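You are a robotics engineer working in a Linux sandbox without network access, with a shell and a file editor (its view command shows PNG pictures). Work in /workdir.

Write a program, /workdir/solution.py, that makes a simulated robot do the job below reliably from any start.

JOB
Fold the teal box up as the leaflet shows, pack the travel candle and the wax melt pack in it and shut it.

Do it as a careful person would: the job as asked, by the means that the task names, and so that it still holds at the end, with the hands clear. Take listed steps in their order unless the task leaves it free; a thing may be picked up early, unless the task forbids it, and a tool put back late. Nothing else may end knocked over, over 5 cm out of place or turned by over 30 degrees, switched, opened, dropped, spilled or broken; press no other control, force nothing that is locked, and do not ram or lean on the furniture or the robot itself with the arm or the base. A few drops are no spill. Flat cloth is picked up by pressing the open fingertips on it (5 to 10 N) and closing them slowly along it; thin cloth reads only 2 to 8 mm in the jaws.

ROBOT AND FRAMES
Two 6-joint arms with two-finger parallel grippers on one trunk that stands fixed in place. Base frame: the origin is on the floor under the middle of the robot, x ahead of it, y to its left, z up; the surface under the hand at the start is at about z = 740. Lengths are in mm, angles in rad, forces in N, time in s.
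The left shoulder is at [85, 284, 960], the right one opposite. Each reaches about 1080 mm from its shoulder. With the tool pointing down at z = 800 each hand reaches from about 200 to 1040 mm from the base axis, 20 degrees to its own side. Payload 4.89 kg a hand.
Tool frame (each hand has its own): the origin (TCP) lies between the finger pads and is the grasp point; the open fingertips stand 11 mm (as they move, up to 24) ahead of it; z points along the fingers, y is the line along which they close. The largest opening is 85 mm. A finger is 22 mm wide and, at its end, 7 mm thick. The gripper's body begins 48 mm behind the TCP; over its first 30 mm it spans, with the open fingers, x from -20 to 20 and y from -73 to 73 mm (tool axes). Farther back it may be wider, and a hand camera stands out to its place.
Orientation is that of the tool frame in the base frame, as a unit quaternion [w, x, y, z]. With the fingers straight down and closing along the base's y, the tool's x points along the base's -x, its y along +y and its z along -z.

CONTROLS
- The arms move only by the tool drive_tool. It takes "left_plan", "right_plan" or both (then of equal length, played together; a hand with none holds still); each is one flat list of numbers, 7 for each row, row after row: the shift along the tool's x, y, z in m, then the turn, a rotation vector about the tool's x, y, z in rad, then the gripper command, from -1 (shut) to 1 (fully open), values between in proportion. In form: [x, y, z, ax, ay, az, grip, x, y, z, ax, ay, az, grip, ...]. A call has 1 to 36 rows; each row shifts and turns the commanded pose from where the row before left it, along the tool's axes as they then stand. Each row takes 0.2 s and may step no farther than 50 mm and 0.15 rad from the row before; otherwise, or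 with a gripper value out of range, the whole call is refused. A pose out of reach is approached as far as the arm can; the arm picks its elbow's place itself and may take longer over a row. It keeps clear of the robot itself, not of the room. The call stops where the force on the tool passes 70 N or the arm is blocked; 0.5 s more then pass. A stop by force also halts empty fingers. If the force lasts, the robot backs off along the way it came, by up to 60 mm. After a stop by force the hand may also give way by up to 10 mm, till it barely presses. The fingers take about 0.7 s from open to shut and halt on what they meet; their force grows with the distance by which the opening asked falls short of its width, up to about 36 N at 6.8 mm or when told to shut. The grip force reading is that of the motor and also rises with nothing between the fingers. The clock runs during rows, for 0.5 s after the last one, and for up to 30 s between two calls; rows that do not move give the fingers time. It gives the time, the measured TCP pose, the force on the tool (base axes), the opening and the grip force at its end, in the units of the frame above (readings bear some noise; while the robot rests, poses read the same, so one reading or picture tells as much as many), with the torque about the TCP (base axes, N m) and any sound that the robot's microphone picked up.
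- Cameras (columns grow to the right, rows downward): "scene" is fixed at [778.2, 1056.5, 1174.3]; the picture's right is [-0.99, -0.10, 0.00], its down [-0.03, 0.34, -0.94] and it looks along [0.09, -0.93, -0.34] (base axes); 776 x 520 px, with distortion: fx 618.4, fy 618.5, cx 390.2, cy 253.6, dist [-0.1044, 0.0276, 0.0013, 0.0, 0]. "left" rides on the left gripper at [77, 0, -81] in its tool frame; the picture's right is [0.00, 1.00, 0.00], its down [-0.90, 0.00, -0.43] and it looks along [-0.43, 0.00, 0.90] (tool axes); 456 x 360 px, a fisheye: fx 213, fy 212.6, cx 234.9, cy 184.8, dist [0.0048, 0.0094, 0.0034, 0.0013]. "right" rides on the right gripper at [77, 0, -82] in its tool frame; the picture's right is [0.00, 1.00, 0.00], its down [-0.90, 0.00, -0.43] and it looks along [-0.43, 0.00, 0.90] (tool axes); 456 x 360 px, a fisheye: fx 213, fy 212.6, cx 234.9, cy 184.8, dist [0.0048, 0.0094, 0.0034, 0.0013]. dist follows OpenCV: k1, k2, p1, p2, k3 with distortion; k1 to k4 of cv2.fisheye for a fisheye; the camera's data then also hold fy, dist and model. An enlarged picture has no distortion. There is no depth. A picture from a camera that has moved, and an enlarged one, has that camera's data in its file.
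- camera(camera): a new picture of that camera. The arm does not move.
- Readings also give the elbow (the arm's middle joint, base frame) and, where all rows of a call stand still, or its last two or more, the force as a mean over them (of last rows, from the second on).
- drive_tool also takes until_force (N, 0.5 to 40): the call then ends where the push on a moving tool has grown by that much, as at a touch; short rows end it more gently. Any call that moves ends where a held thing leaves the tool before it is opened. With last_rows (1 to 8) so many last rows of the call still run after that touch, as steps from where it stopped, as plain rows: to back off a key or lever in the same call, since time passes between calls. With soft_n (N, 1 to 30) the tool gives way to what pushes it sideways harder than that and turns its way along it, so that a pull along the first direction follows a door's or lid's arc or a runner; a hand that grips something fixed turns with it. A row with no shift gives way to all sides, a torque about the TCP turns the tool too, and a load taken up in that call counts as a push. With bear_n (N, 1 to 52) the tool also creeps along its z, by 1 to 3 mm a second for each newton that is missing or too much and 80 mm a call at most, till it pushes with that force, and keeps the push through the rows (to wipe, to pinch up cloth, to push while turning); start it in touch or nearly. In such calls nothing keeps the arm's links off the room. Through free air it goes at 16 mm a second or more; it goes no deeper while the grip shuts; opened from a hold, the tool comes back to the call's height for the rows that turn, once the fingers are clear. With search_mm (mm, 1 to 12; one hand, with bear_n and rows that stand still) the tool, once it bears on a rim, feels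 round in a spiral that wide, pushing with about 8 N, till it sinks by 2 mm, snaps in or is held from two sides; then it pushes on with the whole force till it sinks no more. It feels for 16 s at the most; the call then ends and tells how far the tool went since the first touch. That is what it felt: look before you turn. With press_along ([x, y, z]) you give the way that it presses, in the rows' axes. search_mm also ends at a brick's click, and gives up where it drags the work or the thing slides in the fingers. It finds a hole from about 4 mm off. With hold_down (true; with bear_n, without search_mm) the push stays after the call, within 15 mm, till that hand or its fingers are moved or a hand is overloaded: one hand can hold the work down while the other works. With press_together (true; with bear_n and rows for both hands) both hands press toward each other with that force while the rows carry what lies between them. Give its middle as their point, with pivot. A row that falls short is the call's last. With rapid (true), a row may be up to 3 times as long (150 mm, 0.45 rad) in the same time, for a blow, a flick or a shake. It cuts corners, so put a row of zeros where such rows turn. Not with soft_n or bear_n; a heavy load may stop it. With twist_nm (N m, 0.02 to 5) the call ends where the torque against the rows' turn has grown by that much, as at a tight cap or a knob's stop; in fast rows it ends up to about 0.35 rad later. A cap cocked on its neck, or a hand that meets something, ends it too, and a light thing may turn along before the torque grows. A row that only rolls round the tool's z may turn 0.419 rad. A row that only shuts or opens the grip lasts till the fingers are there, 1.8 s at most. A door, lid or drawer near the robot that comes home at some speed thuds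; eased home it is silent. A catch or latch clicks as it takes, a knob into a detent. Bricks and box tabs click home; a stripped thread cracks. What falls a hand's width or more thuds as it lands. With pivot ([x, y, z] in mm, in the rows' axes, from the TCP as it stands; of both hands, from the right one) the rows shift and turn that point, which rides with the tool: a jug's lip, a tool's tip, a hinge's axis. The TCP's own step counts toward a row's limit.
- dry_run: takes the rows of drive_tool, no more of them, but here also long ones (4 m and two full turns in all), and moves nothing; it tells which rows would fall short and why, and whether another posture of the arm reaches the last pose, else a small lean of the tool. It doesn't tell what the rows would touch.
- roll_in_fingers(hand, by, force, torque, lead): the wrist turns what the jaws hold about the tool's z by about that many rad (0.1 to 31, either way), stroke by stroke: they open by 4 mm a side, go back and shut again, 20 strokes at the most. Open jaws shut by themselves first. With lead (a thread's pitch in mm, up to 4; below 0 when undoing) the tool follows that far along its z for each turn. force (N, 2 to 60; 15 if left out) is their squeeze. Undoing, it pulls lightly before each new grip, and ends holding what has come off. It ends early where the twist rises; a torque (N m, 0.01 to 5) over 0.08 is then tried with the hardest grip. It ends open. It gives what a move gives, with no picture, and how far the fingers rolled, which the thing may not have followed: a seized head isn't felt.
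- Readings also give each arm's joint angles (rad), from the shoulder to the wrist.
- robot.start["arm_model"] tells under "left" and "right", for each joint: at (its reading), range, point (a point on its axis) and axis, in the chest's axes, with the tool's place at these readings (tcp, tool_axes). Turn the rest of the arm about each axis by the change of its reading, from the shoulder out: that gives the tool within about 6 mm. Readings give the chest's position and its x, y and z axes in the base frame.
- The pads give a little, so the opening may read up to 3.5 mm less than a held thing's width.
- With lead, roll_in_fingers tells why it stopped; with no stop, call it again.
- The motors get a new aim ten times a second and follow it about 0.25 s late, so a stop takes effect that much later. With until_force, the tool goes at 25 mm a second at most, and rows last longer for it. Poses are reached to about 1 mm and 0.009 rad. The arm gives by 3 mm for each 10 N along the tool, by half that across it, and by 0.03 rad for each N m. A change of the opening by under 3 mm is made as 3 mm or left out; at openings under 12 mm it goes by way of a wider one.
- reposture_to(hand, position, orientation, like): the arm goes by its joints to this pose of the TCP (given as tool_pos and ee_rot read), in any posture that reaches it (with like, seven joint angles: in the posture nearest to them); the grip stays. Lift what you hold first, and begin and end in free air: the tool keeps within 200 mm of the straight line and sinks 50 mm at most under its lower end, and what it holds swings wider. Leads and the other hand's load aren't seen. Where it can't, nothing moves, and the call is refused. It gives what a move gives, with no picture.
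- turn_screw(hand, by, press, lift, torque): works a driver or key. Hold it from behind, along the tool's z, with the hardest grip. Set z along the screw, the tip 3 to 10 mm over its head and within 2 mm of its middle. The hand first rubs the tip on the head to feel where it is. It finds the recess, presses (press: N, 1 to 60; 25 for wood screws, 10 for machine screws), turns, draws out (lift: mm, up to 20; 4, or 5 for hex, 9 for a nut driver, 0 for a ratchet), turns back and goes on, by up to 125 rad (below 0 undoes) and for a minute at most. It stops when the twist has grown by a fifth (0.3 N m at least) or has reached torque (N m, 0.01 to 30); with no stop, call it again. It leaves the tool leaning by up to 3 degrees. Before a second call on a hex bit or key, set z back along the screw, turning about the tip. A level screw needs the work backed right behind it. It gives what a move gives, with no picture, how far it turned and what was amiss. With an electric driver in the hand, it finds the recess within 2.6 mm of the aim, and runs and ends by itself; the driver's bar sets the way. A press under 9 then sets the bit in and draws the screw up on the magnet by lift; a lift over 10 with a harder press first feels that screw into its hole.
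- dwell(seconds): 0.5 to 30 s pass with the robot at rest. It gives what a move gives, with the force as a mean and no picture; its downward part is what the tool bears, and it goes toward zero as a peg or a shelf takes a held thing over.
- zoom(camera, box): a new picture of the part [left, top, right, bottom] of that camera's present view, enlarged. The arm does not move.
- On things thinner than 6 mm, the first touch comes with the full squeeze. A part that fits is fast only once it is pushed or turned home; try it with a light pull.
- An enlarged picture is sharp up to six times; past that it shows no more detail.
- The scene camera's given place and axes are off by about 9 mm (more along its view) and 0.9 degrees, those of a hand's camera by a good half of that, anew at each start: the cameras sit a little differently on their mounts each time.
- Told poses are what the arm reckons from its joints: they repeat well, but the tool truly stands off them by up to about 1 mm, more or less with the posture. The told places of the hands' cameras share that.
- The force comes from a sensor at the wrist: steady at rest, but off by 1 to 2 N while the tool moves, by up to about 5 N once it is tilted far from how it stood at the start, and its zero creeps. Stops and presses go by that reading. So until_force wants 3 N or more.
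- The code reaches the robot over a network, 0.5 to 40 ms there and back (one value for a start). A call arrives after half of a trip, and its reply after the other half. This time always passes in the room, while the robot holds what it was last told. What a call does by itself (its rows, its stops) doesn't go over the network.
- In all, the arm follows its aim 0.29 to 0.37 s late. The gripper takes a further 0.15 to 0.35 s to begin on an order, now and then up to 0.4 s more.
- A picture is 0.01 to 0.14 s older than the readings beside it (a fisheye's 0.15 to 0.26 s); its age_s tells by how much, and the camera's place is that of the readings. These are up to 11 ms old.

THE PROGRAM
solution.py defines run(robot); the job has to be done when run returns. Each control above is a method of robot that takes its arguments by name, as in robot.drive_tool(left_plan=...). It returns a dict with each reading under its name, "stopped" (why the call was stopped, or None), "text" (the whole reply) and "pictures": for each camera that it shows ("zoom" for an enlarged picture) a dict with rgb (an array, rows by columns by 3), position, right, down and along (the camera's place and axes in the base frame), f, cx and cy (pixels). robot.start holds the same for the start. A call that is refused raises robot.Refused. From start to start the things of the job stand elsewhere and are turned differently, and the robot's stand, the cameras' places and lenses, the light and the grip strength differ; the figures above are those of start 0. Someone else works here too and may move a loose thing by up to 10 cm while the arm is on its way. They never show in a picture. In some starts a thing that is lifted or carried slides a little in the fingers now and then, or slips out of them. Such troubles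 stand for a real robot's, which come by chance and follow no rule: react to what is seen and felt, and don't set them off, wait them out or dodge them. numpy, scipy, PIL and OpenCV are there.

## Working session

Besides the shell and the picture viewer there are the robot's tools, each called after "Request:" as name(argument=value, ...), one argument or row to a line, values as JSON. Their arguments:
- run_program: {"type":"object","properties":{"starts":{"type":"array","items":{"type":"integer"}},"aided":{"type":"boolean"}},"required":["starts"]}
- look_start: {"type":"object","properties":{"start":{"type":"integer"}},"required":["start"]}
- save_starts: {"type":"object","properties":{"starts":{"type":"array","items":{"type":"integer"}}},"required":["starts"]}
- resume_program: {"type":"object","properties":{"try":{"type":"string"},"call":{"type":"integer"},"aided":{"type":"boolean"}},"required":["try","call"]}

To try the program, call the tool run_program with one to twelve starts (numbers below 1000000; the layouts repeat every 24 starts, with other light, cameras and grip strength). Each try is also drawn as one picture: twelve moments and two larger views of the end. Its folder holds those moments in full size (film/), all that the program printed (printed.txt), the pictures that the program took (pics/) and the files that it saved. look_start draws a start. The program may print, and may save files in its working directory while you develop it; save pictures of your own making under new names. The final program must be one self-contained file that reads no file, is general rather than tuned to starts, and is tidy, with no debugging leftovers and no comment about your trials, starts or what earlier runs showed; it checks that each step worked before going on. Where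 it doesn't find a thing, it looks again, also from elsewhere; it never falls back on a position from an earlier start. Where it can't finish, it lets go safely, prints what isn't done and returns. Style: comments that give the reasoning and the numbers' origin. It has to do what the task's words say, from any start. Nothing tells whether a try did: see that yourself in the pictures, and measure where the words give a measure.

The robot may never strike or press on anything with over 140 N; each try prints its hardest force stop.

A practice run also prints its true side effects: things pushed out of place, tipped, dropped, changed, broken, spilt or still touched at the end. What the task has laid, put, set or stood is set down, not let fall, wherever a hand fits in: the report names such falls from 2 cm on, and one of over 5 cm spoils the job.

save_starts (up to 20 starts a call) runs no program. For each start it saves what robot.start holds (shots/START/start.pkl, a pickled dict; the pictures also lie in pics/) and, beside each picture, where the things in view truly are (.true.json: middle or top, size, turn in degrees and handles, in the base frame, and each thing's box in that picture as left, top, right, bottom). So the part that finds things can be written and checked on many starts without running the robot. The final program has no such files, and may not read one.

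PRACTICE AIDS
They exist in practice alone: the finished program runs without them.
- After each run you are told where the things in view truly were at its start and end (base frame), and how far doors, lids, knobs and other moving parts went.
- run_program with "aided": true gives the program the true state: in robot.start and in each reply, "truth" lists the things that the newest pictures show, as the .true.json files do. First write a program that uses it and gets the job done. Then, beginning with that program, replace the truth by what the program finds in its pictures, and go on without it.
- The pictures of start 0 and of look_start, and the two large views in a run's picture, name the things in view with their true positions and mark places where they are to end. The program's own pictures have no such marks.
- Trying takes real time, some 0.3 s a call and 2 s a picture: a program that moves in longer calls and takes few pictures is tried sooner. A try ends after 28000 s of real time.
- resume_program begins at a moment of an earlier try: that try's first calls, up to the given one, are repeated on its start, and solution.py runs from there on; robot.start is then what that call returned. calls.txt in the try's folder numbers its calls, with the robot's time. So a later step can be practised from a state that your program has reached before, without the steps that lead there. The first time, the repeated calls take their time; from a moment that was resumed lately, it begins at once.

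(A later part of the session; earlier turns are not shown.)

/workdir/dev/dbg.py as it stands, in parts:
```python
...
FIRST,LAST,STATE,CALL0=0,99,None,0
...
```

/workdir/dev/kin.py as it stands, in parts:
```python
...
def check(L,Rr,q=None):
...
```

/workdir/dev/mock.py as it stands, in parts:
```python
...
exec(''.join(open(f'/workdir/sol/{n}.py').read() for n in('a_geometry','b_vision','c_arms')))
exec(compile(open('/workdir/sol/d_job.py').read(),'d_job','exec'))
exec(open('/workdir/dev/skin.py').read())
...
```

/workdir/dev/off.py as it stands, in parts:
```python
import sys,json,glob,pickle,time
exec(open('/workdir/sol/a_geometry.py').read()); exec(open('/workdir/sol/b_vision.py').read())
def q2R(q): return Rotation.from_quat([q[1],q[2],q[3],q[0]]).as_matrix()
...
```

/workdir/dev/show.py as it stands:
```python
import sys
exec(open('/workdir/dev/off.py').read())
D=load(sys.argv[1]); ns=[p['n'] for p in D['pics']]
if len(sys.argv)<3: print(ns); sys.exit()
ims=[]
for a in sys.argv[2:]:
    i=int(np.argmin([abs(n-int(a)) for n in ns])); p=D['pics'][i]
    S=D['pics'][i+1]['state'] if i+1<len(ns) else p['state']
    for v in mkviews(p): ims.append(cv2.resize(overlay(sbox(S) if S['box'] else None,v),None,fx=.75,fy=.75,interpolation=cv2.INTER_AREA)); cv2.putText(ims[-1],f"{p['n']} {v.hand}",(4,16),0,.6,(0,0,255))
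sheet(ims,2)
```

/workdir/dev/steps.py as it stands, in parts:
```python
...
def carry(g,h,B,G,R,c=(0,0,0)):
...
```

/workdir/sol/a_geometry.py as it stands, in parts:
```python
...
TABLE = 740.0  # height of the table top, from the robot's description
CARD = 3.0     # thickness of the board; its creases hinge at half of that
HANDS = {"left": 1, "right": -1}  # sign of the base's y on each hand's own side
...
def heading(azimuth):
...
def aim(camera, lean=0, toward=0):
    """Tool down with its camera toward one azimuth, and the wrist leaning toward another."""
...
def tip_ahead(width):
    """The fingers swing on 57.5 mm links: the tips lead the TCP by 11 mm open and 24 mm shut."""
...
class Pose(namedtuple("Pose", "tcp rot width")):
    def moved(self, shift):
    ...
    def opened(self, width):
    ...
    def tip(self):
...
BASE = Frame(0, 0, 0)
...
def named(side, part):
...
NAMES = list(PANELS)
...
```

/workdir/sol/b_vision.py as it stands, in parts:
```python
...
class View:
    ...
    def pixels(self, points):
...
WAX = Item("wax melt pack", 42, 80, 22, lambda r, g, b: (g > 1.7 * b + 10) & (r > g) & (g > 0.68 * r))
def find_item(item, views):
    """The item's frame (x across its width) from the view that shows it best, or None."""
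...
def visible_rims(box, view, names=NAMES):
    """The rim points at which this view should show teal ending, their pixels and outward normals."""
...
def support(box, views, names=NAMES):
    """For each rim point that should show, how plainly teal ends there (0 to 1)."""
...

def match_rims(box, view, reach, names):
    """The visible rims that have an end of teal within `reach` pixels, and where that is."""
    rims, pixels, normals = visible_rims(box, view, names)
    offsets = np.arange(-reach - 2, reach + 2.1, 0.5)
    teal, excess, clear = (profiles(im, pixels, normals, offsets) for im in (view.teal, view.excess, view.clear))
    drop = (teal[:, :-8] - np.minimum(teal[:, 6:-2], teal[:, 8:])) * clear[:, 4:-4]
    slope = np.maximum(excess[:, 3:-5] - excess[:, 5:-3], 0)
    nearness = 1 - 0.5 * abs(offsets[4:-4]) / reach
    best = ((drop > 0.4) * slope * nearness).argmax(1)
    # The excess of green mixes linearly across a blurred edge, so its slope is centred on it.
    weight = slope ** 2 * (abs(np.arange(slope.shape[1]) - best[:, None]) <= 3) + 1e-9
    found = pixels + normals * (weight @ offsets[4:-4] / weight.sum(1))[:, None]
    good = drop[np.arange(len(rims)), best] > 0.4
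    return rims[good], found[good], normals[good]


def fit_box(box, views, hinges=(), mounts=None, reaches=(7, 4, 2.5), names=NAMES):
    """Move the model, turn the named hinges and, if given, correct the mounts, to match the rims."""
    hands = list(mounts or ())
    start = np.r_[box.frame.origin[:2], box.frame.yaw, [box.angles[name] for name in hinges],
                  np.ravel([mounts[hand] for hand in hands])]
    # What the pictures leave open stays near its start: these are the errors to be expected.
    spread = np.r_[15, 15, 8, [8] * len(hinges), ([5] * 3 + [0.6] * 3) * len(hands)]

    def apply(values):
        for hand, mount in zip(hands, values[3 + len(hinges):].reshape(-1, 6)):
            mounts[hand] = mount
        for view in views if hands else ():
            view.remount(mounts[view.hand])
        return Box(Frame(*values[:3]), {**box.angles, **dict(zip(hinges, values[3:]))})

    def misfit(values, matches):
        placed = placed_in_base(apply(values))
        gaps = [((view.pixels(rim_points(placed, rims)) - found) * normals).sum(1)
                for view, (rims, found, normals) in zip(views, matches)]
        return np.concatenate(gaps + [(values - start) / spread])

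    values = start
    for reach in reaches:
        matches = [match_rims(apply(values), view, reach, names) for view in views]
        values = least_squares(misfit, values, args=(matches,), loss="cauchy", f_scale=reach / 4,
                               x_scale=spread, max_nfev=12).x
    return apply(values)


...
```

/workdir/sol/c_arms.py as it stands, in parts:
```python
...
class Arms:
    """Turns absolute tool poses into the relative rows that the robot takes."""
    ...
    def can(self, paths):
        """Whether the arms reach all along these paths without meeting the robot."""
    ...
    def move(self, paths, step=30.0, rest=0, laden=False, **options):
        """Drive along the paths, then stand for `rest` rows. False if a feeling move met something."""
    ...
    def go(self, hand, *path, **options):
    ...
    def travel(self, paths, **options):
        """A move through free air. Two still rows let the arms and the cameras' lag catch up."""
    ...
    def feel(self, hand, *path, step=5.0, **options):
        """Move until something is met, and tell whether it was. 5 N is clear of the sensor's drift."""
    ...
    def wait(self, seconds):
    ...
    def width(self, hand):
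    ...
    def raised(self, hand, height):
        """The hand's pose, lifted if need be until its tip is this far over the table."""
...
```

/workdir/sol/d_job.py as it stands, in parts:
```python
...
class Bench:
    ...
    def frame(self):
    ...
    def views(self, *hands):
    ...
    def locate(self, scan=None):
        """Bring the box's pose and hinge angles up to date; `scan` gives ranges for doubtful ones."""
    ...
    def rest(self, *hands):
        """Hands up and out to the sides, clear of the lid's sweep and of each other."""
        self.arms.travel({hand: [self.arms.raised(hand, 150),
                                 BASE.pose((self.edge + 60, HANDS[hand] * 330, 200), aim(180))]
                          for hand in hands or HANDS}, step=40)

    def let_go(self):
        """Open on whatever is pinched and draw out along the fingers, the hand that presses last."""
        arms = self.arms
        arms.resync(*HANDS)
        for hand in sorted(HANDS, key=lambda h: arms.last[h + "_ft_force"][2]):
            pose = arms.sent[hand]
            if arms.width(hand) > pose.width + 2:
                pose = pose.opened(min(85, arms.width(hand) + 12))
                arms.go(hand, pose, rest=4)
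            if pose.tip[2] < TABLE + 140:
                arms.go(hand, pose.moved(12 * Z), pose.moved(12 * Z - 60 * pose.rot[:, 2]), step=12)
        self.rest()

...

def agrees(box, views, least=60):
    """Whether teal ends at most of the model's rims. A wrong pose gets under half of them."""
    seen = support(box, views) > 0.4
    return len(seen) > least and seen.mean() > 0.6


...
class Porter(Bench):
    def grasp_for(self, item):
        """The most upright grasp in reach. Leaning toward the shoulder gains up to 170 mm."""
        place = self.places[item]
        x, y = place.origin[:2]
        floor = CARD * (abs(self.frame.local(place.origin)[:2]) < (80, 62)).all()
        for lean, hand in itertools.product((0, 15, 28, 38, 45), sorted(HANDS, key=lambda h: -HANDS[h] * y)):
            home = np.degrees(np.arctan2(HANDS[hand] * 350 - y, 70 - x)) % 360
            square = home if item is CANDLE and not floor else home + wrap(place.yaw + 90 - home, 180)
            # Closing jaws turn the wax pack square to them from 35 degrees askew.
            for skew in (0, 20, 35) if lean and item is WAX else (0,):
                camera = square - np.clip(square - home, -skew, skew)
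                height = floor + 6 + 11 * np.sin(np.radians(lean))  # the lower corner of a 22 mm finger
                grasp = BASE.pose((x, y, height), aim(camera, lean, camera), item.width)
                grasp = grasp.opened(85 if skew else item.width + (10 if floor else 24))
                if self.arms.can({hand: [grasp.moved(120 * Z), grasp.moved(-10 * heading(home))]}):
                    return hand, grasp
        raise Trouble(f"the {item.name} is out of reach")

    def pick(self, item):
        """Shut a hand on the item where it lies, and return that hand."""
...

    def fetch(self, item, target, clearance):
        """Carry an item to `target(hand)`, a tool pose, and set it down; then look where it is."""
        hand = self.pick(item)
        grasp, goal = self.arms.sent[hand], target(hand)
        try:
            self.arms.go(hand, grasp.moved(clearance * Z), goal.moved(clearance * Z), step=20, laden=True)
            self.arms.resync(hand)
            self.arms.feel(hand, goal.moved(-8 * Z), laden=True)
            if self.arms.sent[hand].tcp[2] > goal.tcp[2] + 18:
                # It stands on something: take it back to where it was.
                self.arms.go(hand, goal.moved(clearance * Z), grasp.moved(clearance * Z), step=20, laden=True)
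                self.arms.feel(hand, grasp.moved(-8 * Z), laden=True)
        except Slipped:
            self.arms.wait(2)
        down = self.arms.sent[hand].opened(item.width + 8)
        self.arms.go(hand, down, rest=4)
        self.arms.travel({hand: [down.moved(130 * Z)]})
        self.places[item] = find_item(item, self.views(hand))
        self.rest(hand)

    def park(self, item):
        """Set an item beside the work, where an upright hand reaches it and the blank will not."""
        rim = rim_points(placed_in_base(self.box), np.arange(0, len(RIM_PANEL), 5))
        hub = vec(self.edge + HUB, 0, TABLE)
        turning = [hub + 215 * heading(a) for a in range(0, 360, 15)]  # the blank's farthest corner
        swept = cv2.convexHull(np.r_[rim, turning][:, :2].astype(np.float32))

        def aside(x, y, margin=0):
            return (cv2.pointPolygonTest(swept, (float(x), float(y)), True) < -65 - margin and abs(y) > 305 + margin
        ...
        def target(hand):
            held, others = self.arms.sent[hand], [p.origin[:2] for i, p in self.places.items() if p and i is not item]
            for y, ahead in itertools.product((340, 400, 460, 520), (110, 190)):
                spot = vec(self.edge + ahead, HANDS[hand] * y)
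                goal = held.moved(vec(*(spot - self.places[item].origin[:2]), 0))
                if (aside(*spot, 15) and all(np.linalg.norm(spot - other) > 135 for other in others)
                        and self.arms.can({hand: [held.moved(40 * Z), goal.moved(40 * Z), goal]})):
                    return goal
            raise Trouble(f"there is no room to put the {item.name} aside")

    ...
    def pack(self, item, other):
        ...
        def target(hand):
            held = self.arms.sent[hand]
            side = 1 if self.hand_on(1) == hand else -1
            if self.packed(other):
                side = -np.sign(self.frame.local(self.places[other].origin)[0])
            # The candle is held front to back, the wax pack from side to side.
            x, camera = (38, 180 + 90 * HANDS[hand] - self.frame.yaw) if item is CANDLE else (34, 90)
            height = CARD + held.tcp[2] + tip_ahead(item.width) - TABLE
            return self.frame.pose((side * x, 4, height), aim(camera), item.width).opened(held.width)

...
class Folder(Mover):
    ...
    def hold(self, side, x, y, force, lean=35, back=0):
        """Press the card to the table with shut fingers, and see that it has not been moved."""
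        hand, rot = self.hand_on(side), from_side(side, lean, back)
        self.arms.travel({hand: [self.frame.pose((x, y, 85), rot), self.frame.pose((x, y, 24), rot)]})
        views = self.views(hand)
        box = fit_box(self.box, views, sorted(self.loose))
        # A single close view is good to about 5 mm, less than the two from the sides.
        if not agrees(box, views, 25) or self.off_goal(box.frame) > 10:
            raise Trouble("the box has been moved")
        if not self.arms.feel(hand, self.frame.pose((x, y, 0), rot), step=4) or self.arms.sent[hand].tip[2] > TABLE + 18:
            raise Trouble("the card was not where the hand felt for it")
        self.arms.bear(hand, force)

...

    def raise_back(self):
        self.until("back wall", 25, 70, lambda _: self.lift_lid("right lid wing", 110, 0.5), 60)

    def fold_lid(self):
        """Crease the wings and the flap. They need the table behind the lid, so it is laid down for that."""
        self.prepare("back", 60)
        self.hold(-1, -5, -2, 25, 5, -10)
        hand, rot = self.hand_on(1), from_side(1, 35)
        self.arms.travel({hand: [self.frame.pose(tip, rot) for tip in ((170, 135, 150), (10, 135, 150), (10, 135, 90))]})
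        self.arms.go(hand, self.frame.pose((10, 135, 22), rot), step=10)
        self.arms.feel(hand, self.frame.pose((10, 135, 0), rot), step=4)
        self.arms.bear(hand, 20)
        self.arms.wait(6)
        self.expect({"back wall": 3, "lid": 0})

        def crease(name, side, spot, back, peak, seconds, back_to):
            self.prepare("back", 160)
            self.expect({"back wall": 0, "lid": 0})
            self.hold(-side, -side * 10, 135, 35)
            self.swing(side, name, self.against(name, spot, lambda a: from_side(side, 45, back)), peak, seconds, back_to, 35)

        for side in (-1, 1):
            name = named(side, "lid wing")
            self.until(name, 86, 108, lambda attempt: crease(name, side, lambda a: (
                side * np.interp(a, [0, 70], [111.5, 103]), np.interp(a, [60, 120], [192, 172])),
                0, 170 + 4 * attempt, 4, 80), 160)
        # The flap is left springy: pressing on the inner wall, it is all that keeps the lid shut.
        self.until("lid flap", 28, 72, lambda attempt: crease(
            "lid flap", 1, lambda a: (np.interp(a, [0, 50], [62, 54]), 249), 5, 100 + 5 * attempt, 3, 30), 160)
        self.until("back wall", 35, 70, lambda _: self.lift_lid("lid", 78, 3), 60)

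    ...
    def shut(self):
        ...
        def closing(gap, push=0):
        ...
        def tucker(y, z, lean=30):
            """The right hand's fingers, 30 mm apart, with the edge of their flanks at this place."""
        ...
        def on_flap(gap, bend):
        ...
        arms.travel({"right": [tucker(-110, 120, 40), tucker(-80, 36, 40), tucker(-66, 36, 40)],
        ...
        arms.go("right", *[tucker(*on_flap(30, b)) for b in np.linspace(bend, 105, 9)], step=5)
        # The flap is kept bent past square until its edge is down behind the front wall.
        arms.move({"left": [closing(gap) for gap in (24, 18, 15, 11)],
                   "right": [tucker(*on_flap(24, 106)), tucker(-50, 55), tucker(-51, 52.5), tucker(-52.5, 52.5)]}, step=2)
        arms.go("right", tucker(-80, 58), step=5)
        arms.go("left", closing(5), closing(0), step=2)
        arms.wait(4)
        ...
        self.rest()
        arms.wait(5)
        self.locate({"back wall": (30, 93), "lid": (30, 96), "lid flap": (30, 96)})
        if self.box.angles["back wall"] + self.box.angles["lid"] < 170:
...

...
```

```bash
cd /workdir
python3 - <<'E'
s=open('sol/d_job.py').read()
def rep(a,b,n=1):
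    global s
    assert s.count(a)==n,(a,s.count(a))
    s=s.replace(a,b)
rep('''def agrees(box, views, least=60):
    """Whether teal ends at most of the model's rims. A wrong pose gets under half of them."""
    seen = support(box, views) > 0.4
    return len(seen) > least and seen.mean() > 0.6
''','''def agrees(box, views, least=60, share=0.6):
    """Whether teal ends at most of the model's rims. A wrong pose gets under half of them."""
    seen = support(box, views) > 0.4
    return len(seen) > least and seen.mean() > share
''')
rep('''        # A single close view is good to about 5 mm, less than the two from the sides.
        if not agrees(box, views, 25) or''','''        # A single close view is good to about 5 mm only, and each mm there is 2 pixels.
        if not agrees(box, views, 25, 0.35) or''')
rep('''            if arms.width(hand) > pose.width + 2:
                pose = pose.opened''','''            if arms.width(hand) > pose.width + 2:
                if arms.width(hand) > WAX.width - 5:  # one of the goods, which has to be set down
                    arms.feel(hand, pose.moved((TABLE - pose.tip[2]) * Z))
                    pose = arms.sent[hand]
                pose = pose.opened''')
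rep('''        self.arms.travel({hand: [self.arms.raised(hand, 150),
                                 BASE.pose((self.edge + 60, HANDS[hand] * 330, 200), aim(180))]
                          for hand in hands or HANDS}, step=40)
''','''        homes = {hand: BASE.pose((self.edge + 60, HANDS[hand] * 330, 200), aim(180)) for hand in hands or HANDS}
        paths = {hand: [self.arms.raised(hand, 150), home] for hand, home in homes.items()}
        if not self.arms.can({hand: path[:1] for hand, path in paths.items()}):
            # An arm at full stretch can only rise on its way in.
            paths = {hand: [path[0].moved(-40 * X), path[1]] for hand, path in paths.items()}
        self.arms.travel(paths, step=40)
''')
rep("if self.arms.can({hand: [grasp.moved(120 * Z), grasp.moved(-10 * heading(home))]}):","if self.arms.can({hand: [grasp.moved(130 * Z), grasp.moved(-10 * heading(home))]}):")
a=s.index('    def fetch(self, item, target, clearance):'); b=s.index('    def park(self, item):')
s=s[:a]+'''    def carry(self, hand, goal, clearance):
        """Lift what the hand holds, take it over and lower it. False if it stands on something there."""
        self.arms.go(hand, self.arms.sent[hand].moved(clearance * Z), goal.moved(clearance * Z), step=20, laden=True)
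        self.arms.feel(hand, goal.moved(-8 * Z), laden=True)
        return self.arms.sent[hand].tcp[2] < goal.tcp[2] + 15

    def fetch(self, item, target, clearance):
        """Carry an item to `target(hand)`, a tool pose, and set it down; then look where it is."""
        hand = self.pick(item)
        grasp = self.arms.sent[hand]
        try:
            if not self.carry(hand, target(hand), clearance):
                self.carry(hand, grasp, clearance)
        except Slipped:
            print(f"The {item.name} slipped out of the fingers")
            self.arms.wait(2)
        down = self.arms.sent[hand].opened(item.width + 8)
        self.arms.go(hand, down, rest=4)
        self.arms.travel({hand: [down.moved((TABLE + 135 - down.tip[2]) * Z)]})
        self.places[item] = find_item(item, self.views(hand))
        self.rest(hand)

'''+s[b:]
rep('''            for y, ahead in itertools.product((340, 400, 460, 520), (110, 190)):''','''            # The table is 1.3 m wide or more, and the leaflet stands 310 mm or more from its edge.
            for y, ahead in itertools.product(range(340, 581, 40), (110, 190, 70)):''')
rep("np.linalg.norm(spot - other) > 135","np.linalg.norm(spot - other) > 125")
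rep("height = CARD + held.tcp[2] + tip_ahead(item.width) - TABLE\n            return self.frame.pose((side * x, 4, height)","height = CARD + held.opened(item.width).tip[2] - TABLE\n            return self.frame.pose((side * x, 2, height)")
rep('''    def raise_back(self):
''','''    def raise_back(self):
        self.loose.difference_update(named(side, "back ear") for side in (-1, 1))
''')
rep('''                0, 170 + 4 * attempt, 4, 80), 160)
''','''                0, 170 + 4 * attempt, 4, 80), 160)
            self.loose.discard(name)
''')
open('sol/d_job.py','w').write(s)
s=open('sol/b_vision.py').read()
rep("def match_rims(box, view, reach, names):","def match_rims(box, view, reach):")
rep("""    rims, pixels, normals = visible_rims(box, view, names)
    offsets""","""    rims, pixels, normals = visible_rims(box, view)
    offsets""")
rep(", reaches=(7, 4, 2.5), names=NAMES):",", reaches=(7, 4, 2.5)):")
rep("match_rims(apply(values), view, reach, names)","match_rims(apply(values), view, reach)")
open('sol/b_vision.py','w').write(s)
E
cat > /tmp/x.py <<'E'
LOUD={9:''}; ITEMS=True
E
EXTRA=/tmp/x.py dev/build.sh dbg 10 044_start19 9
```

```text
resume call 267
```

Request:
resume_program(
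  try="044_start19",
  call=267,
  aided=true,
)

```text
start 19: the program ran to its end; ended at 713 s after 80 calls; force stops 0; side effects: none; picture: runs/046_start19/film.png
truly, at the start (base frame, mm): teal box middle [720.0, -17.0, 741.0], turned -99.0 degrees; travel candle middle [789.0, 356.0, 754.0], turned 40.0 degrees; teal box inside top [722.0, -18.0, 743.0], turned -99.0 degrees; wax melt pack middle [746.0, -217.0, 751.0], turned -139.0 degrees; teal box right front ear middle [618.0, -105.0, 741.0], turned to -0.0 degrees (shut 90.0, open 0.0); teal box right side middle [704.0, -118.0, 741.0], turned to 0.0 degrees (shut 90.0, open 0.0); teal box left front ear middle [651.0, 97.0, 741.0], turned to -0.0 degrees (shut 90.0, open 0.0); teal box right back ear middle [787.0, -131.0, 741.0], turned to 0.0 degrees (shut 90.0, open 0.0); teal box wall top middle [613.0, 0.0, 741.0], turned to -0.0 degrees (shut 90.0, open 0.0); teal box front wall middle [636.0, -4.0, 741.0], turned to -0.0 degrees (shut 90.0, open 0.0); teal box inner wall middle [589.0, 3.0, 741.0], turned to 0.0 degrees (shut 90.0, open 0.0); teal box left side middle [736.0, 83.0, 741.0], turned to 0.0 degrees (shut 90.0, open 0.0); teal box right lid wing middle [870.0, -135.0, 741.0], turned to 0.0 degrees (shut 90.0, open 0.0); teal box back wall middle [804.0, -31.0, 741.0], turned to -0.0 degrees (shut 90.0, open 0.0); teal box left back ear middle [819.0, 70.0, 741.0], turned to 0.0 degrees (shut 90.0, open 0.0)
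truly, at the end (base frame, mm): teal box middle [600.0, -28.0, 741.0], turned -1.0 degrees; teal box inside top [600.0, -27.0, 743.0], turned -1.0 degrees; wax melt pack middle [567.0, -20.0, 754.0], turned 180.0 degrees; teal box wall top middle [600.0, -89.0, 783.0], turned to 85.0 degrees (shut 90.0, open 0.0); teal box front wall middle [600.0, -93.0, 762.0], turned to 89.3 degrees (shut 90.0, open 0.0); teal box lid flap middle [600.0, -81.0, 771.0], turned to 87.8 degrees (shut 90.0, open 0.0); teal box back wall middle [601.0, 37.0, 762.0], turned to 86.7 degrees (shut 90.0, open 0.0); teal box lid middle [600.0, -21.0, 785.0], turned to 91.0 degrees (shut 90.0, open 0.0); teal box left lid wing middle [524.0, -23.0, 770.0], turned to 92.4 degrees (shut 90.0, open 0.0); teal box left side middle [518.0, -28.0, 762.0], turned to 88.7 degrees (shut 90.0, open 0.0); teal box right side middle [682.0, -29.0, 762.0], turned to 90.5 degrees (shut 90.0, open 0.0)
truly, parts that move: teal box right front ear turns from 90 (shut) to 0 (open) degrees: -0 at the start, -0 to 89.5 on the way, 89.5 at the end; teal box right side turns from 90 (shut) to 0 (open) degrees: 0 at the start, 0 to 90.5 on the way, 90.5 at the end; teal box left front ear turns from 90 (shut) to 0 (open) degrees: -0 at the start, -0 to -0 on the way, -0 at the end; teal box right back ear turns from 90 (shut) to 0 (open) degrees: 0 at the start, 0 to 90.1 on the way, 89.2 at the end; teal box wall top turns from 90 (shut) to 0 (open) degrees: -0 at the start, -0 to 85.3 on the way, 85 at the end; teal box front wall turns from 90 (shut) to 0 (open) degrees: -0 at the start, -0 to 89.4 on the way, 89.3 at the end; teal box inner wall turns from 90 (shut) to 0 (open) degrees: 0 at the start, 0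 to 95.4 on the way, 94 at the end; teal box left side turns from 90 (shut) to 0 (open) degrees: 0 at the start, 0 to 88.7 on the way, 88.7 at the end
0,-1,0) box(637,1,89) t(32,4,17) w(-339,43,11) ff19,28
   c281 t564 L(38,4,11)w61 F(0,0,1) R(-332,91,201)w0 F(-0,-1,0) box(637,1,89) t(32,4,17) w(-339,43,11) ff0,28
   c282 t566 L(38,4,135)w61 F(0,0,-0) R(-332,91,201)w0 F(-0,-1,0) box(637,1,89) t(32,4,17) w(-339,43,11) ff0,28
   c285 t570 L(326,103,200)w0 F(-0,-0,0) R(-332,91,201)w0 F(-0,-0,0) box(637,1,89) t(32,4,17) w(-339,43,11) ff26,27
   c285 items tra[632.0, 39.0] err[-2.0, 6.0] z17 wax[590.0, -340.0] err[2.0, -3.0],0 z11
   c287 t573 L(326,103,200)w0 F(-0,-0,-0) R(-342,41,131)w66 F(-0,-0,0) box(637,1,89) t(32,4,17) w(-339,43,11) ff25,0
   c289 t574 L(326,103,200)w0 F(0,0,-0) R(-342,40,56)w66 F(1,-0,0) box(637,1,89) t(32,4,17) w(-339,43,11) ff25,0
   c290 t577 L(326,103,200)w0 F(-0,0,0) R(-342,41,11)w66 F(0,-0,0) box(637,1,89) t(32,4,17) w(-339,43,11) ff25,0
   c291 t579 L(326,103,200)w0 F(0,0,-0) R(-342,41,6)w42 F(1,-0,0) box(637,1,89) t(32,4,17) w(-339,44,11) ff26,10
   c291 picked wax melt pack right w41.7 F9.7 lean0
   c292 t584 L(327,103,200)w0 F(0,0,0) R(-33,4,68)w42 F(0,-0,-0) box(637,1,89) t(32,4,17) w(-33,8,73) ff25,10
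   c293 t587 L(327,103,200)w0 F(0,0,0) R(-33,4,9)w42 F(-0,-1,0) box(637,1,89) t(32,4,17) w(-33,8,14) ff25,9
   c294 t589 L(327,103,200)w0 F(0,-0,0) R(-33,4,11)w50 F(-0,-0,0) box(637,1,89) t(32,4,17) w(-33,8,14) ff25,0
   c295 t591 L(327,103,200)w0 F(0,-0,-0) R(-33,3,135)w50 F(0,-0,-0) box(637,1,89) t(32,4,17) w(-33,8,14) ff26,0
   c298 t594 L(327,103,200)w0 F(0,0,0) R(-333,90,199)w0 F(1,-0,0) box(637,1,89) t(32,4,17) w(-33,8,14) ff26,27
   c298 items tra[632.0, 39.0] err[-2.0, 6.0] z17 wax[634.0, -34.0] err[6.0, -2.0],0 z14
## 10 shut the lid c298 t594 real170
c302 t596 loc (159,3,-271) sup0.93/417 err(1.7,-2.5,0.3) LB88[84] RB88[84] BW45 LID1 LW93[90] RW94[90] FL43[41]
c312 t617 loc (120,-28,-360) sup0.90/376 err(1.1,1.9,-0.1) LB88[84] RB88[85] BW44[47] LID0[-3] LW93 RW94 FL43[40]
   c322 STOP stopped in row 7 (left hand): the held thing left the tool; the commanded pose is now the measured one
c328 t663 loc (120,-27,-360) sup0.93/387 err(1.4,0.4,-0.4) LB89[84] BW85 LID79 LW92[102] FL87[43]
   c328 TROUBLE at shut:1234
c328 t663 trouble (120,-27,-360) err(1.4,0.4,-0.4) LB89[84] BW85 LID79 LW92[102] FL87[43]
Could not shut the lid: the lid did not stay shut
c332 t666 loc (121,-26,-360) sup0.90/397 err(1.8,0.9,-0.4) LB89[83] BW85 LID79[82] LW92[76] FL87[41]
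c347 t713 loc (120,-28,-361) sup0.92/447 err(1.2,0.5,0.4) LB89[83] BW87 LID91 LW92[80] FL88[27]
## done c347 t713 real550
```

```bash
cd /workdir; sed -n 312,347p runs/046_start19/calls.txt | paste - - -; python3 dev/show.py 046_start19 312 328 347
```

```text
312 616.8 s camera	313 621.7 s drive_tool	314 625.0 s drive_tool
315 628.5 s drive_tool	316 631.7 s drive_tool	317 634.2 s drive_tool
318 638.5 s drive_tool	319 640.4 s drive_tool	320 641.8 s drive_tool
321 646.4 s dwell	322 648.7 s drive_tool	323 654.0 s drive_tool
324 654.0 s dry_run	325 657.8 s drive_tool	326 663.4 s dwell
327 663.4 s camera	328 663.4 s camera	329 664.1 s dry_run
330 665.6 s drive_tool	331 665.6 s camera	332 665.7 s camera
333 672.1 s drive_tool	334 675.4 s drive_tool	335 679.0 s drive_tool
336 682.3 s drive_tool	337 684.8 s drive_tool	338 689.1 s drive_tool
339 690.9 s drive_tool	340 692.4 s drive_tool	341 696.9 s dwell
342 703.4 s drive_tool	343 703.4 s dry_run	344 707.3 s drive_tool
345 712.8 s dwell	346 712.8 s camera	347 712.9 s camera
```

View /workdir/pics/sheet.png

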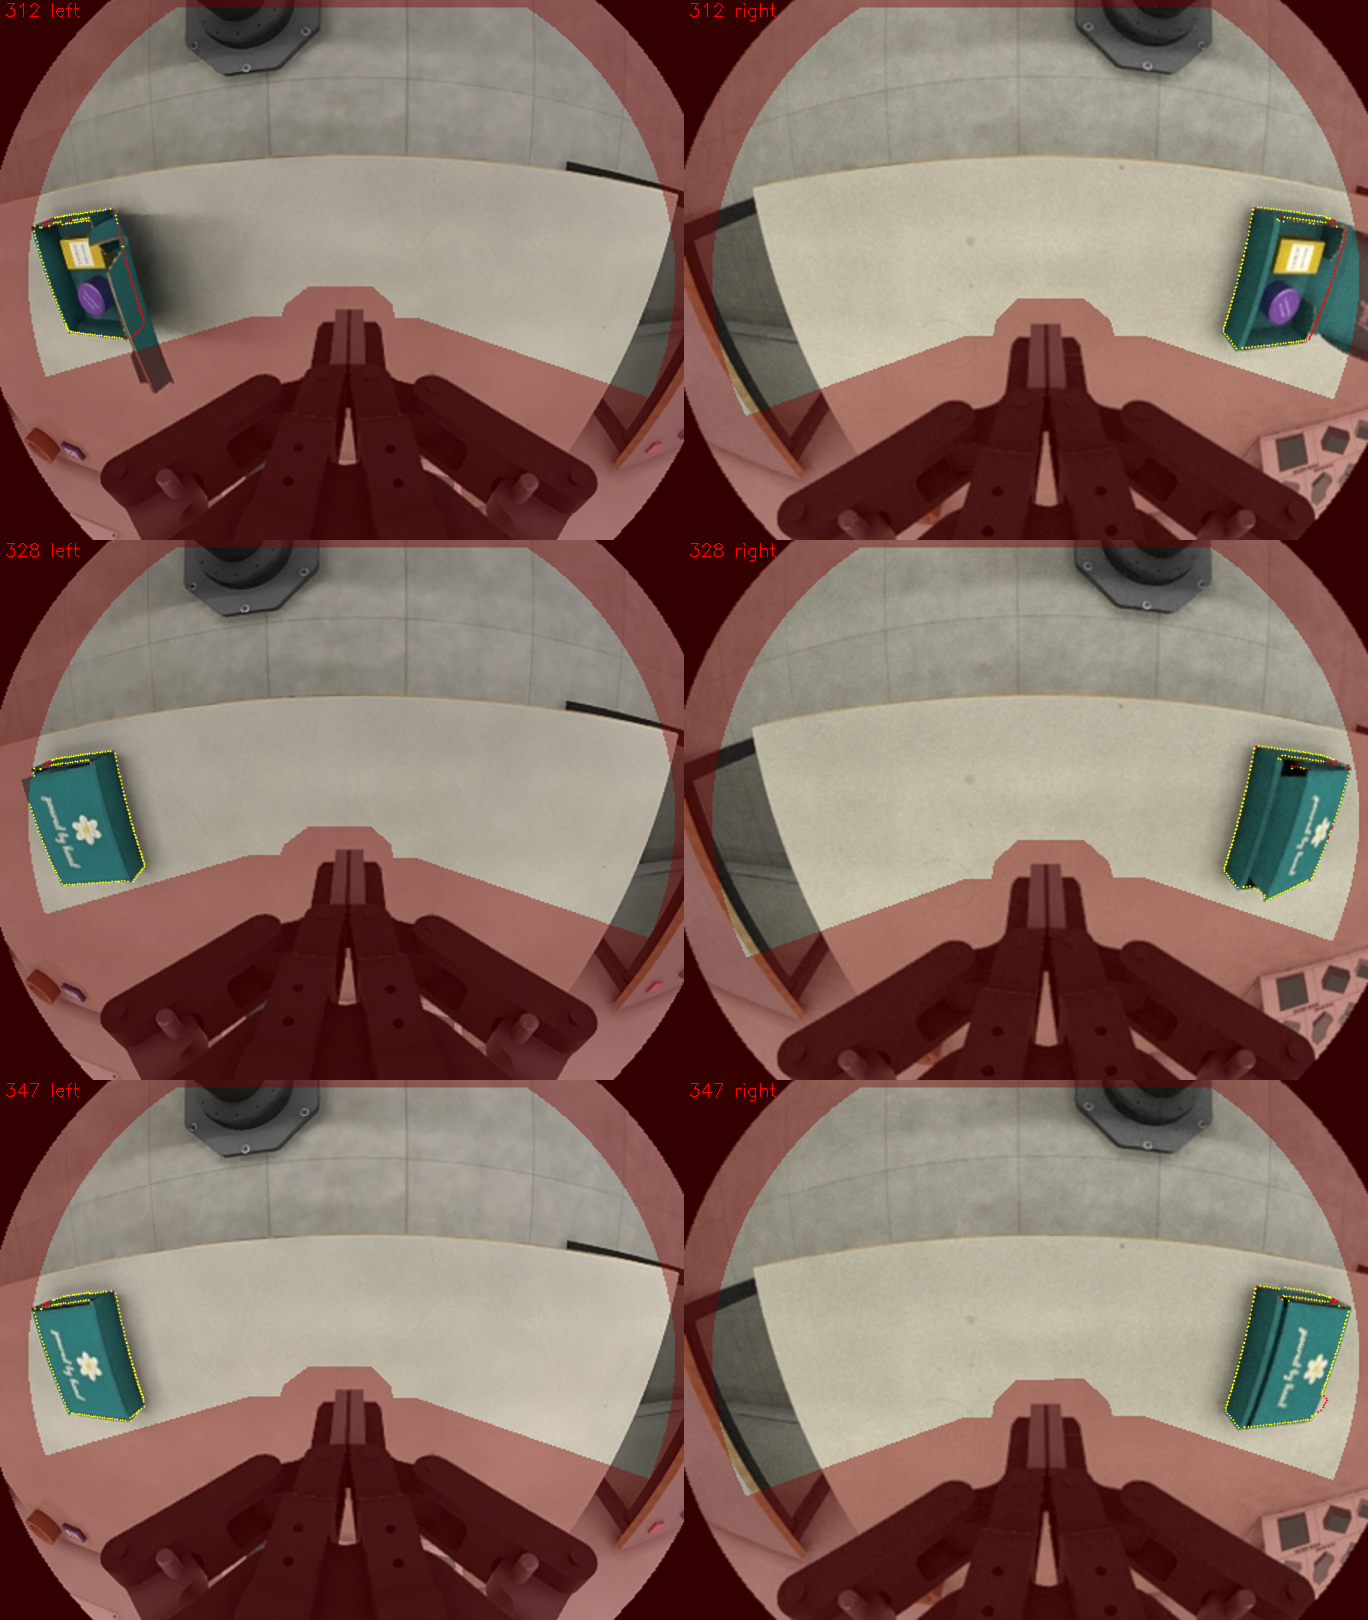

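```bash
cd /workdir; cat > /tmp/x.py <<'E'
LOUD={10:'BW LID FL LW RW'}; MAXT=0
E
EXTRA=/tmp/x.py dev/build.sh dbg 10 044_start19 9
```

```text
resume call 267
```

Request:
resume_program(
  try="044_start19",
  call=267,
  aided=true,
)

```text
start 19: the program ran to its end; ended at 663 s after 60 calls; force stops 0; side effects: none; picture: runs/047_start19/film.png
truly, at the start (base frame, mm): teal box middle [720.0, -17.0, 741.0], turned -99.0 degrees; travel candle middle [789.0, 356.0, 754.0], turned 40.0 degrees; teal box inside top [722.0, -18.0, 743.0], turned -99.0 degrees; wax melt pack middle [746.0, -217.0, 751.0], turned -139.0 degrees; teal box right front ear middle [618.0, -105.0, 741.0], turned to -0.0 degrees (shut 90.0, open 0.0); teal box right side middle [704.0, -118.0, 741.0], turned to 0.0 degrees (shut 90.0, open 0.0); teal box left front ear middle [651.0, 97.0, 741.0], turned to -0.0 degrees (shut 90.0, open 0.0); teal box right back ear middle [787.0, -131.0, 741.0], turned to 0.0 degrees (shut 90.0, open 0.0); teal box wall top middle [613.0, 0.0, 741.0], turned to -0.0 degrees (shut 90.0, open 0.0); teal box front wall middle [636.0, -4.0, 741.0], turned to -0.0 degrees (shut 90.0, open 0.0); teal box inner wall middle [589.0, 3.0, 741.0], turned to 0.0 degrees (shut 90.0, open 0.0); teal box left side middle [736.0, 83.0, 741.0], turned to 0.0 degrees (shut 90.0, open 0.0); teal box right lid wing middle [870.0, -135.0, 741.0], turned to 0.0 degrees (shut 90.0, open 0.0); teal box back wall middle [804.0, -31.0, 741.0], turned to -0.0 degrees (shut 90.0, open 0.0); teal box left back ear middle [819.0, 70.0, 741.0], turned to 0.0 degrees (shut 90.0, open 0.0)
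truly, at the end (base frame, mm): teal box middle [599.0, -28.0, 741.0], turned 0.0 degrees; teal box inside top [599.0, -26.0, 743.0], turned 0.0 degrees; wax melt pack middle [565.0, -21.0, 754.0], turned 179.0 degrees; teal box wall top middle [599.0, -89.0, 783.0], turned to 84.6 degrees (shut 90.0, open 0.0); teal box front wall middle [599.0, -92.0, 762.0], turned to 89.3 degrees (shut 90.0, open 0.0); teal box lid flap middle [599.0, -80.0, 771.0], turned to 87.7 degrees (shut 90.0, open 0.0); teal box inner wall middle [599.0, -85.0, 763.0], turned to 94.4 degrees (shut 90.0, open 0.0); teal box back wall middle [600.0, 38.0, 762.0], turned to 86.7 degrees (shut 90.0, open 0.0); teal box lid middle [599.0, -20.0, 785.0], turned to 91.1 degrees (shut 90.0, open 0.0); teal box left lid wing middle [523.0, -23.0, 770.0], turned to 93.3 degrees (shut 90.0, open 0.0); teal box left side middle [517.0, -28.0, 762.0], turned to 88.7 degrees (shut 90.0, open 0.0); teal box right side middle [681.0, -28.0, 762.0], turned to 90.5 degrees (shut 90.0, open 0.0)
truly, parts that move: teal box right front ear turns from 90 (shut) to 0 (open) degrees: -0 at the start, -0 to 89.5 on the way, 89.5 at the end; teal box right side turns from 90 (shut) to 0 (open) degrees: 0 at the start, 0 to 90.5 on the way, 90.5 at the end; teal box left front ear turns from 90 (shut) to 0 (open) degrees: -0 at the start, -0 to -0 on the way, -0 at the end; teal box right back ear turns from 90 (shut) to 0 (open) degrees: 0 at the start, 0 to 90.1 on the way, 89.3 at the end; teal box wall top turns from 90 (shut) to 0 (open) degrees: -0 at the start, -0 to 85.1 on the way, 84.6 at the end; teal box front wall turns from 90 (shut) to 0 (open) degrees: -0 at the start, -0 to 89.5 on the way, 89.3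 at the end; teal box inner wall turns from 90 (shut) to 0 (open) degrees: 0 at the start, 0 to 95.6 on the way, 94.4 at the end; teal box left side turns from 90 (shut) to 0 (open) degrees: 0 at the start, 0 to 88.7 on the way, 88.7 at the end

## 10 shut the lid c298 t594 real210
   c300 t596 L(327,102,200)w0 F(0,-0,0) R(-332,90,200)w0 F(0,-0,-0) box(637,1,89) BW45 LID1 LW93 RW94 FL43
c302 t596 loc (159,3,-271) sup0.93/419 err(1.8,-3.0,0.3) LB88[84] RB88[84] BW45 LID1 LW93[90] RW94[91] FL43[39]
   c303 t601 L(5,-62,57)w28 F(0,-0,1) R(-332,90,200)w0 F(0,-0,-1) box(637,1,89) BW45 LID1 LW93 RW94 FL43
   c304 t603 L(6,-64,22)w28 F(0,-0,1) R(-332,90,200)w0 F(0,-0,-1) box(637,1,89) BW45 LID1 LW93 RW94 FL43
   c305 t605 L(5,-61,22)w10 F(1,-0,0) R(-333,93,200)w0 F(0,-0,-1) box(640,2,89) BW45 LID1 LW93 RW94 FL43
   c306 t609 L(5,-61,22)w10 F(-0,1,-0) R(-59,-300,200)w0 F(0,0,-1) box(600,-30,0) BW44 LID1 LW93 RW94 FL43
   c307 t612 L(5,-60,23)w28 F(0,1,-0) R(-59,-300,200)w0 F(0,0,-1) box(600,-30,0) BW44 LID0 LW93 RW94 FL43
   c308 t613 L(5,-61,171)w28 F(0,-0,-0) R(-59,-300,200)w0 F(0,0,-0) box(600,-30,0) BW44 LID0 LW93 RW94 FL43
   c310 t617 L(-59,360,200)w0 F(0,-0,0) R(-59,-300,200)w0 F(0,0,0) box(600,-30,0) BW44 LID0 LW93 RW94 FL43
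c312 t617 loc (120,-28,-360) sup0.91/369 err(0.9,2.3,-0.2) LB88[84] RB88[85] WT85[88] BW44[47] LID0[-3] LW93 RW94 FL43[40]
   c313 t622 L(1,232,58)w55 F(-0,1,2) R(2,-75,28)w30 F(1,-0,1) box(600,-28,0) BW44 LID0 LW93 RW94 FL43
   c314 t625 L(1,88,71)w55 F(0,2,1) R(2,-75,29)w30 F(1,0,0) box(600,-28,0) BW86 LID4 LW93 RW94 FL46
   c315 t629 L(1,45,52)w55 F(0,2,2) R(2,-74,29)w30 F(1,-1,0) box(600,-29,0) BW91 LID57 LW93 RW94 FL46
   c316 t632 L(2,46,53)w55 F(-1,1,3) R(1,-69,98)w30 F(1,0,0) box(600,-30,0) BW91 LID56 LW93 RW94 FL50
   c317 t634 L(2,43,52)w55 F(-1,3,1) R(1,-57,74)w30 F(0,-3,3) box(600,-27,0) BW88 LID61 LW93 RW94 FL99
   c318 t639 L(2,38,48)w56 F(-1,4,5) R(1,-64,47)w30 F(0,-1,0) box(600,-26,0) BW91 LID74 LW93 RW94 FL97
   c319 t641 L(2,38,48)w56 F(-2,3,6) R(0,-91,53)w30 F(1,1,0) box(600,-26,0) BW91 LID74 LW93 RW94 FL96
   c320 t642 L(2,38,41)w55 F(-1,1,3) R(1,-90,53)w30 F(1,1,0) box(599,-27,0) BW90 LID88 LW93 RW94 FL92
   c321 t647 L(2,39,41)w55 F(-0,1,3) R(1,-89,53)w30 F(0,1,0) box(599,-28,0) BW90 LID88 LW93 RW94 FL92
   c322 t653 L(2,99,159)w55 F(-0,-0,-0) R(1,-149,135)w30 F(0,1,-0) box(599,-28,0) BW87 LID91 LW93 RW94 FL88
   c324 t657 L(-58,358,199)w0 F(0,-0,0) R(-57,-302,201)w0 F(0,1,-0) box(599,-28,0) BW87 LID91 LW93 RW94 FL88
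   c325 t662 L(-58,358,199)w0 F(0,-0,0) R(-57,-302,201)w0 F(0,1,-0) box(599,-28,0) BW87 LID91 LW93 RW94 FL88
c327 t662 loc (119,-27,-360) sup0.94/393 err(1.4,0.8,-0.2) LB89[84] WT85[88] BW87 LID91 LW93[96] FL88[26]
## done c327 t662 real539
```

```bash
cd /workdir
python3 - <<'E'
s=open('sol/d_job.py').read()
a=s.index("        # The flap is kept bent past square"); b=s.index('        arms.go("right", tucker(-80, 58), step=5)')
s=s[:a]+'''        # The flap's edge passes the top of the front wall at a gap of 17 degrees, and the lid lags
        # 3 behind the finger. Until well past that, the flap is kept 6 mm clear of the inner wall.
        arms.move({"left": [closing(gap) for gap in (24, 17, 13, 10, 6)],
                   "right": [tucker(*spot) for spot in (on_flap(24, 106), (-49.5, 55), (-49.5, 54.5),
                                                        (-50.5, 54), (-54.5, 53))]}, step=3)
'''+s[b:]
s=s.replace('''arms.go("left", closing(5), closing(0), step=2)''','''arms.go("left", closing(0), step=2)''')
open('sol/d_job.py','w').write(s)
E
cat > /tmp/x.py <<'E'
LOUD={10:'BW LID FL'}; MAXT=0
STATE['box']=([601.0,-27.7,-0.2],STATE['box'][1]); STATE['widths']={'left':0.,'right':0.}; CALL0=312
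# margin test: flap held over-bent first
import inspect
_go=Arms.go
def go(self,hand,*path,**o):
    if len(path)==9 and o.get('step')==5:
        d=path[-1].tcp-path[-2].tcp
        r=_go(self,hand,*path,path[-1].moved(3.2*d),**o); self.wait(3); return r
    return _go(self,hand,*path,**o)
Arms.go=go
E
EXTRA=/tmp/x.py dev/build.sh dbg 10 047_start19 10
```

```text
resume call 298
```

Request:
resume_program(
  try="047_start19",
  call=312,
  aided=true,
)

```text
start 19: the program ran to its end; ended at 665 s after 16 calls; force stops 0; side effects: none; picture: runs/048_start19/film.png
truly, at the start (base frame, mm): teal box middle [720.0, -17.0, 741.0], turned -99.0 degrees; travel candle middle [789.0, 356.0, 754.0], turned 40.0 degrees; teal box inside top [722.0, -18.0, 743.0], turned -99.0 degrees; wax melt pack middle [746.0, -217.0, 751.0], turned -139.0 degrees; teal box right front ear middle [618.0, -105.0, 741.0], turned to -0.0 degrees (shut 90.0, open 0.0); teal box right side middle [704.0, -118.0, 741.0], turned to 0.0 degrees (shut 90.0, open 0.0); teal box left front ear middle [651.0, 97.0, 741.0], turned to -0.0 degrees (shut 90.0, open 0.0); teal box right back ear middle [787.0, -131.0, 741.0], turned to 0.0 degrees (shut 90.0, open 0.0); teal box wall top middle [613.0, 0.0, 741.0], turned to -0.0 degrees (shut 90.0, open 0.0); teal box front wall middle [636.0, -4.0, 741.0], turned to -0.0 degrees (shut 90.0, open 0.0); teal box inner wall middle [589.0, 3.0, 741.0], turned to 0.0 degrees (shut 90.0, open 0.0); teal box left side middle [736.0, 83.0, 741.0], turned to 0.0 degrees (shut 90.0, open 0.0); teal box right lid wing middle [870.0, -135.0, 741.0], turned to 0.0 degrees (shut 90.0, open 0.0); teal box back wall middle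 [804.0, -31.0, 741.0], turned to -0.0 degrees (shut 90.0, open 0.0); teal box left back ear middle [819.0, 70.0, 741.0], turned to 0.0 degrees (shut 90.0, open 0.0)
truly, at the end (base frame, mm): teal box middle [600.0, -27.0, 741.0], turned 0.0 degrees; teal box inside top [600.0, -26.0, 743.0], turned 0.0 degrees; wax melt pack middle [566.0, -21.0, 754.0], turned 179.0 degrees; teal box wall top middle [600.0, -88.0, 783.0], turned to 84.6 degrees (shut 90.0, open 0.0); teal box front wall middle [600.0, -92.0, 762.0], turned to 89.3 degrees (shut 90.0, open 0.0); teal box lid flap middle [600.0, -80.0, 775.0], turned to 89.1 degrees (shut 90.0, open 0.0); teal box inner wall middle [600.0, -85.0, 763.0], turned to 94.4 degrees (shut 90.0, open 0.0); teal box back wall middle [601.0, 38.0, 762.0], turned to 86.5 degrees (shut 90.0, open 0.0); teal box lid middle [600.0, -20.0, 787.0], turned to 89.1 degrees (shut 90.0, open 0.0); teal box left lid wing middle [524.0, -23.0, 772.0], turned to 93.3 degrees (shut 90.0, open 0.0); teal box left side middle [518.0, -27.0, 762.0], turned to 88.8 degrees (shut 90.0, open 0.0); teal box right side middle [682.0, -28.0, 762.0], turned to 90.5 degrees (shut 90.0, open 0.0)
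truly, parts that move: teal box right front ear turns from 90 (shut) to 0 (open) degrees: -0 at the start, -0 to -0 on the way, -0 at the end; teal box right side turns from 90 (shut) to 0 (open) degrees: 0 at the start, 0 to 90.5 on the way, 90.5 at the end; teal box left front ear turns from 90 (shut) to 0 (open) degrees: -0 at the start, -0 to -0 on the way, -0 at the end; teal box right back ear turns from 90 (shut) to 0 (open) degrees: 0 at the start, 0 to 90.1 on the way, 89.3 at the end; teal box wall top turns from 90 (shut) to 0 (open) degrees: -0 at the start, -0 to 85.1 on the way, 84.6 at the end; teal box front wall turns from 90 (shut) to 0 (open) degrees: -0 at the start, -0 to 89.5 on the way, 89.3 at the end; teal box inner wall turns from 90 (shut) to 0 (open) degrees: 0 at the start, 0 to 95.6 on the way, 94.4 at the end; teal box left side turns from 90 (shut) to 0 (open) degrees: 0 at the start, 0 to 88.8 on the way, 88.8 at the end
## 10 shut the lid c312 t617 real0
   c313 t622 L(2,233,57)w55 F(-0,1,2) R(1,-74,29)w30 F(1,0,0) box(600,-29,0) BW44 LID0 FL43
   c314 t625 L(1,90,70)w55 F(0,2,2) R(1,-75,29)w30 F(0,0,0) box(600,-29,0) BW86 LID4 FL46
   c315 t628 L(2,46,52)w55 F(-0,3,2) R(1,-74,29)w30 F(0,-2,0) box(600,-30,0) BW91 LID57 FL46
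   c316 t632 L(2,47,52)w55 F(-1,1,2) R(1,-68,97)w30 F(0,1,1) box(600,-31,0) BW91 LID56 FL53
   c317 t635 L(2,43,52)w56 F(-1,4,0) R(1,-45,69)w30 F(1,-3,2) box(600,-27,0) BW88 LID62 FL125
   c318 t638 L(2,43,52)w56 F(-1,4,0) R(1,-45,69)w30 F(1,-3,2) box(600,-27,0) BW88 LID62 FL125
   c319 t642 L(1,39,43)w55 F(0,2,3) R(-0,-64,48)w30 F(0,1,0) box(601,-27,0) BW91 LID82 FL96
   c320 t644 L(1,39,43)w55 F(-0,2,3) R(-0,-90,53)w30 F(0,1,0) box(601,-27,0) BW91 LID82 FL96
   c321 t645 L(1,39,41)w55 F(-1,1,3) R(1,-90,53)w30 F(1,1,0) box(600,-27,0) BW91 LID88 FL92
   c322 t649 L(1,39,40)w55 F(-0,1,3) R(1,-90,53)w30 F(0,1,0) box(600,-27,0) BW91 LID88 FL92
   c323 t656 L(2,99,160)w55 F(-0,0,-0) R(0,-149,135)w30 F(0,1,0) box(600,-27,0) BW86 LID89 FL89
   c325 t660 L(-60,358,200)w0 F(0,-1,0) R(-59,-302,201)w0 F(0,1,0) box(600,-27,0) BW86 LID89 FL89
   c326 t665 L(-60,358,200)w0 F(0,-1,0) R(-59,-302,201)w0 F(0,1,0) box(600,-27,0) BW86 LID89 FL89
c328 t665 loc (120,-26,-0) sup0.94/411 err(1.1,0.7,-0.2) LB89 WT85[88] BW86 LID89 LW93[97] FL89[35]
## done c328 t665 real275
```

```bash
cd /workdir; python3 - <<'E'
s=open('sol/d_job.py').read()
a='''self.locate({"back wall": (30, 93), "lid": (30, 96), "lid flap": (30, 96)})'''
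assert a in s
s=s.replace(a,'''self.locate({"back wall": (30, 93), "lid": (30, 96)})''')
open('sol/d_job.py','w').write(s)
E
echo "MAXT=4" > /tmp/x.py; EXTRA=/tmp/x.py dev/build.sh dbg; python3 dev/mock.py 481 2>&1 | tail -22
```

```text
    (-1.5,) shut:610 left ('link', 'lid')
    (-1.4,) shut:610 left ('pad', 'lid')
    (-1.4,) shut:610 left ('link', 'lid flap')
    (-1.2,) shut:610 left ('body', 'lid flap')
    (-1.4,) shut:611 left ('pad', 'lid')
    (-1.4,) shut:611 left ('body', 'lid flap')
    (0.5,) shut:611 right ('pad', 'front wall')
    (-1.5,) shut:611 left ('link', 'lid')
    (-1.5,) shut:611 left ('back', 'lid')
    (-1.5,) shut:611 left ('cam', 'lid')
    (-1.4,) shut:611 left ('body', 'lid')
    (0.5,) shut:614 left ('back', 'lid')
    (-1.4,) shut:614 left ('link', 'lid')
    (0.5,) shut:615 left ('back', 'lid')
    (-1.4,) shut:615 left ('link', 'lid')
    (1.1,) shut:618 left ('back', 'lid')
    (-1.5,) shut:618 left ('link', 'lid')
    (4.1,) shut:618 left ('back', 'back wall')
    (1.5,) shut:618 right ('pad', 'wall top')
    (2.5,) shut:618 right ('pad', 'front wall')
    (4.2,) shut:621 right ('pad', 'wall top')
    (0.7,) shut:624 left ('link', 'lid flap')
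```

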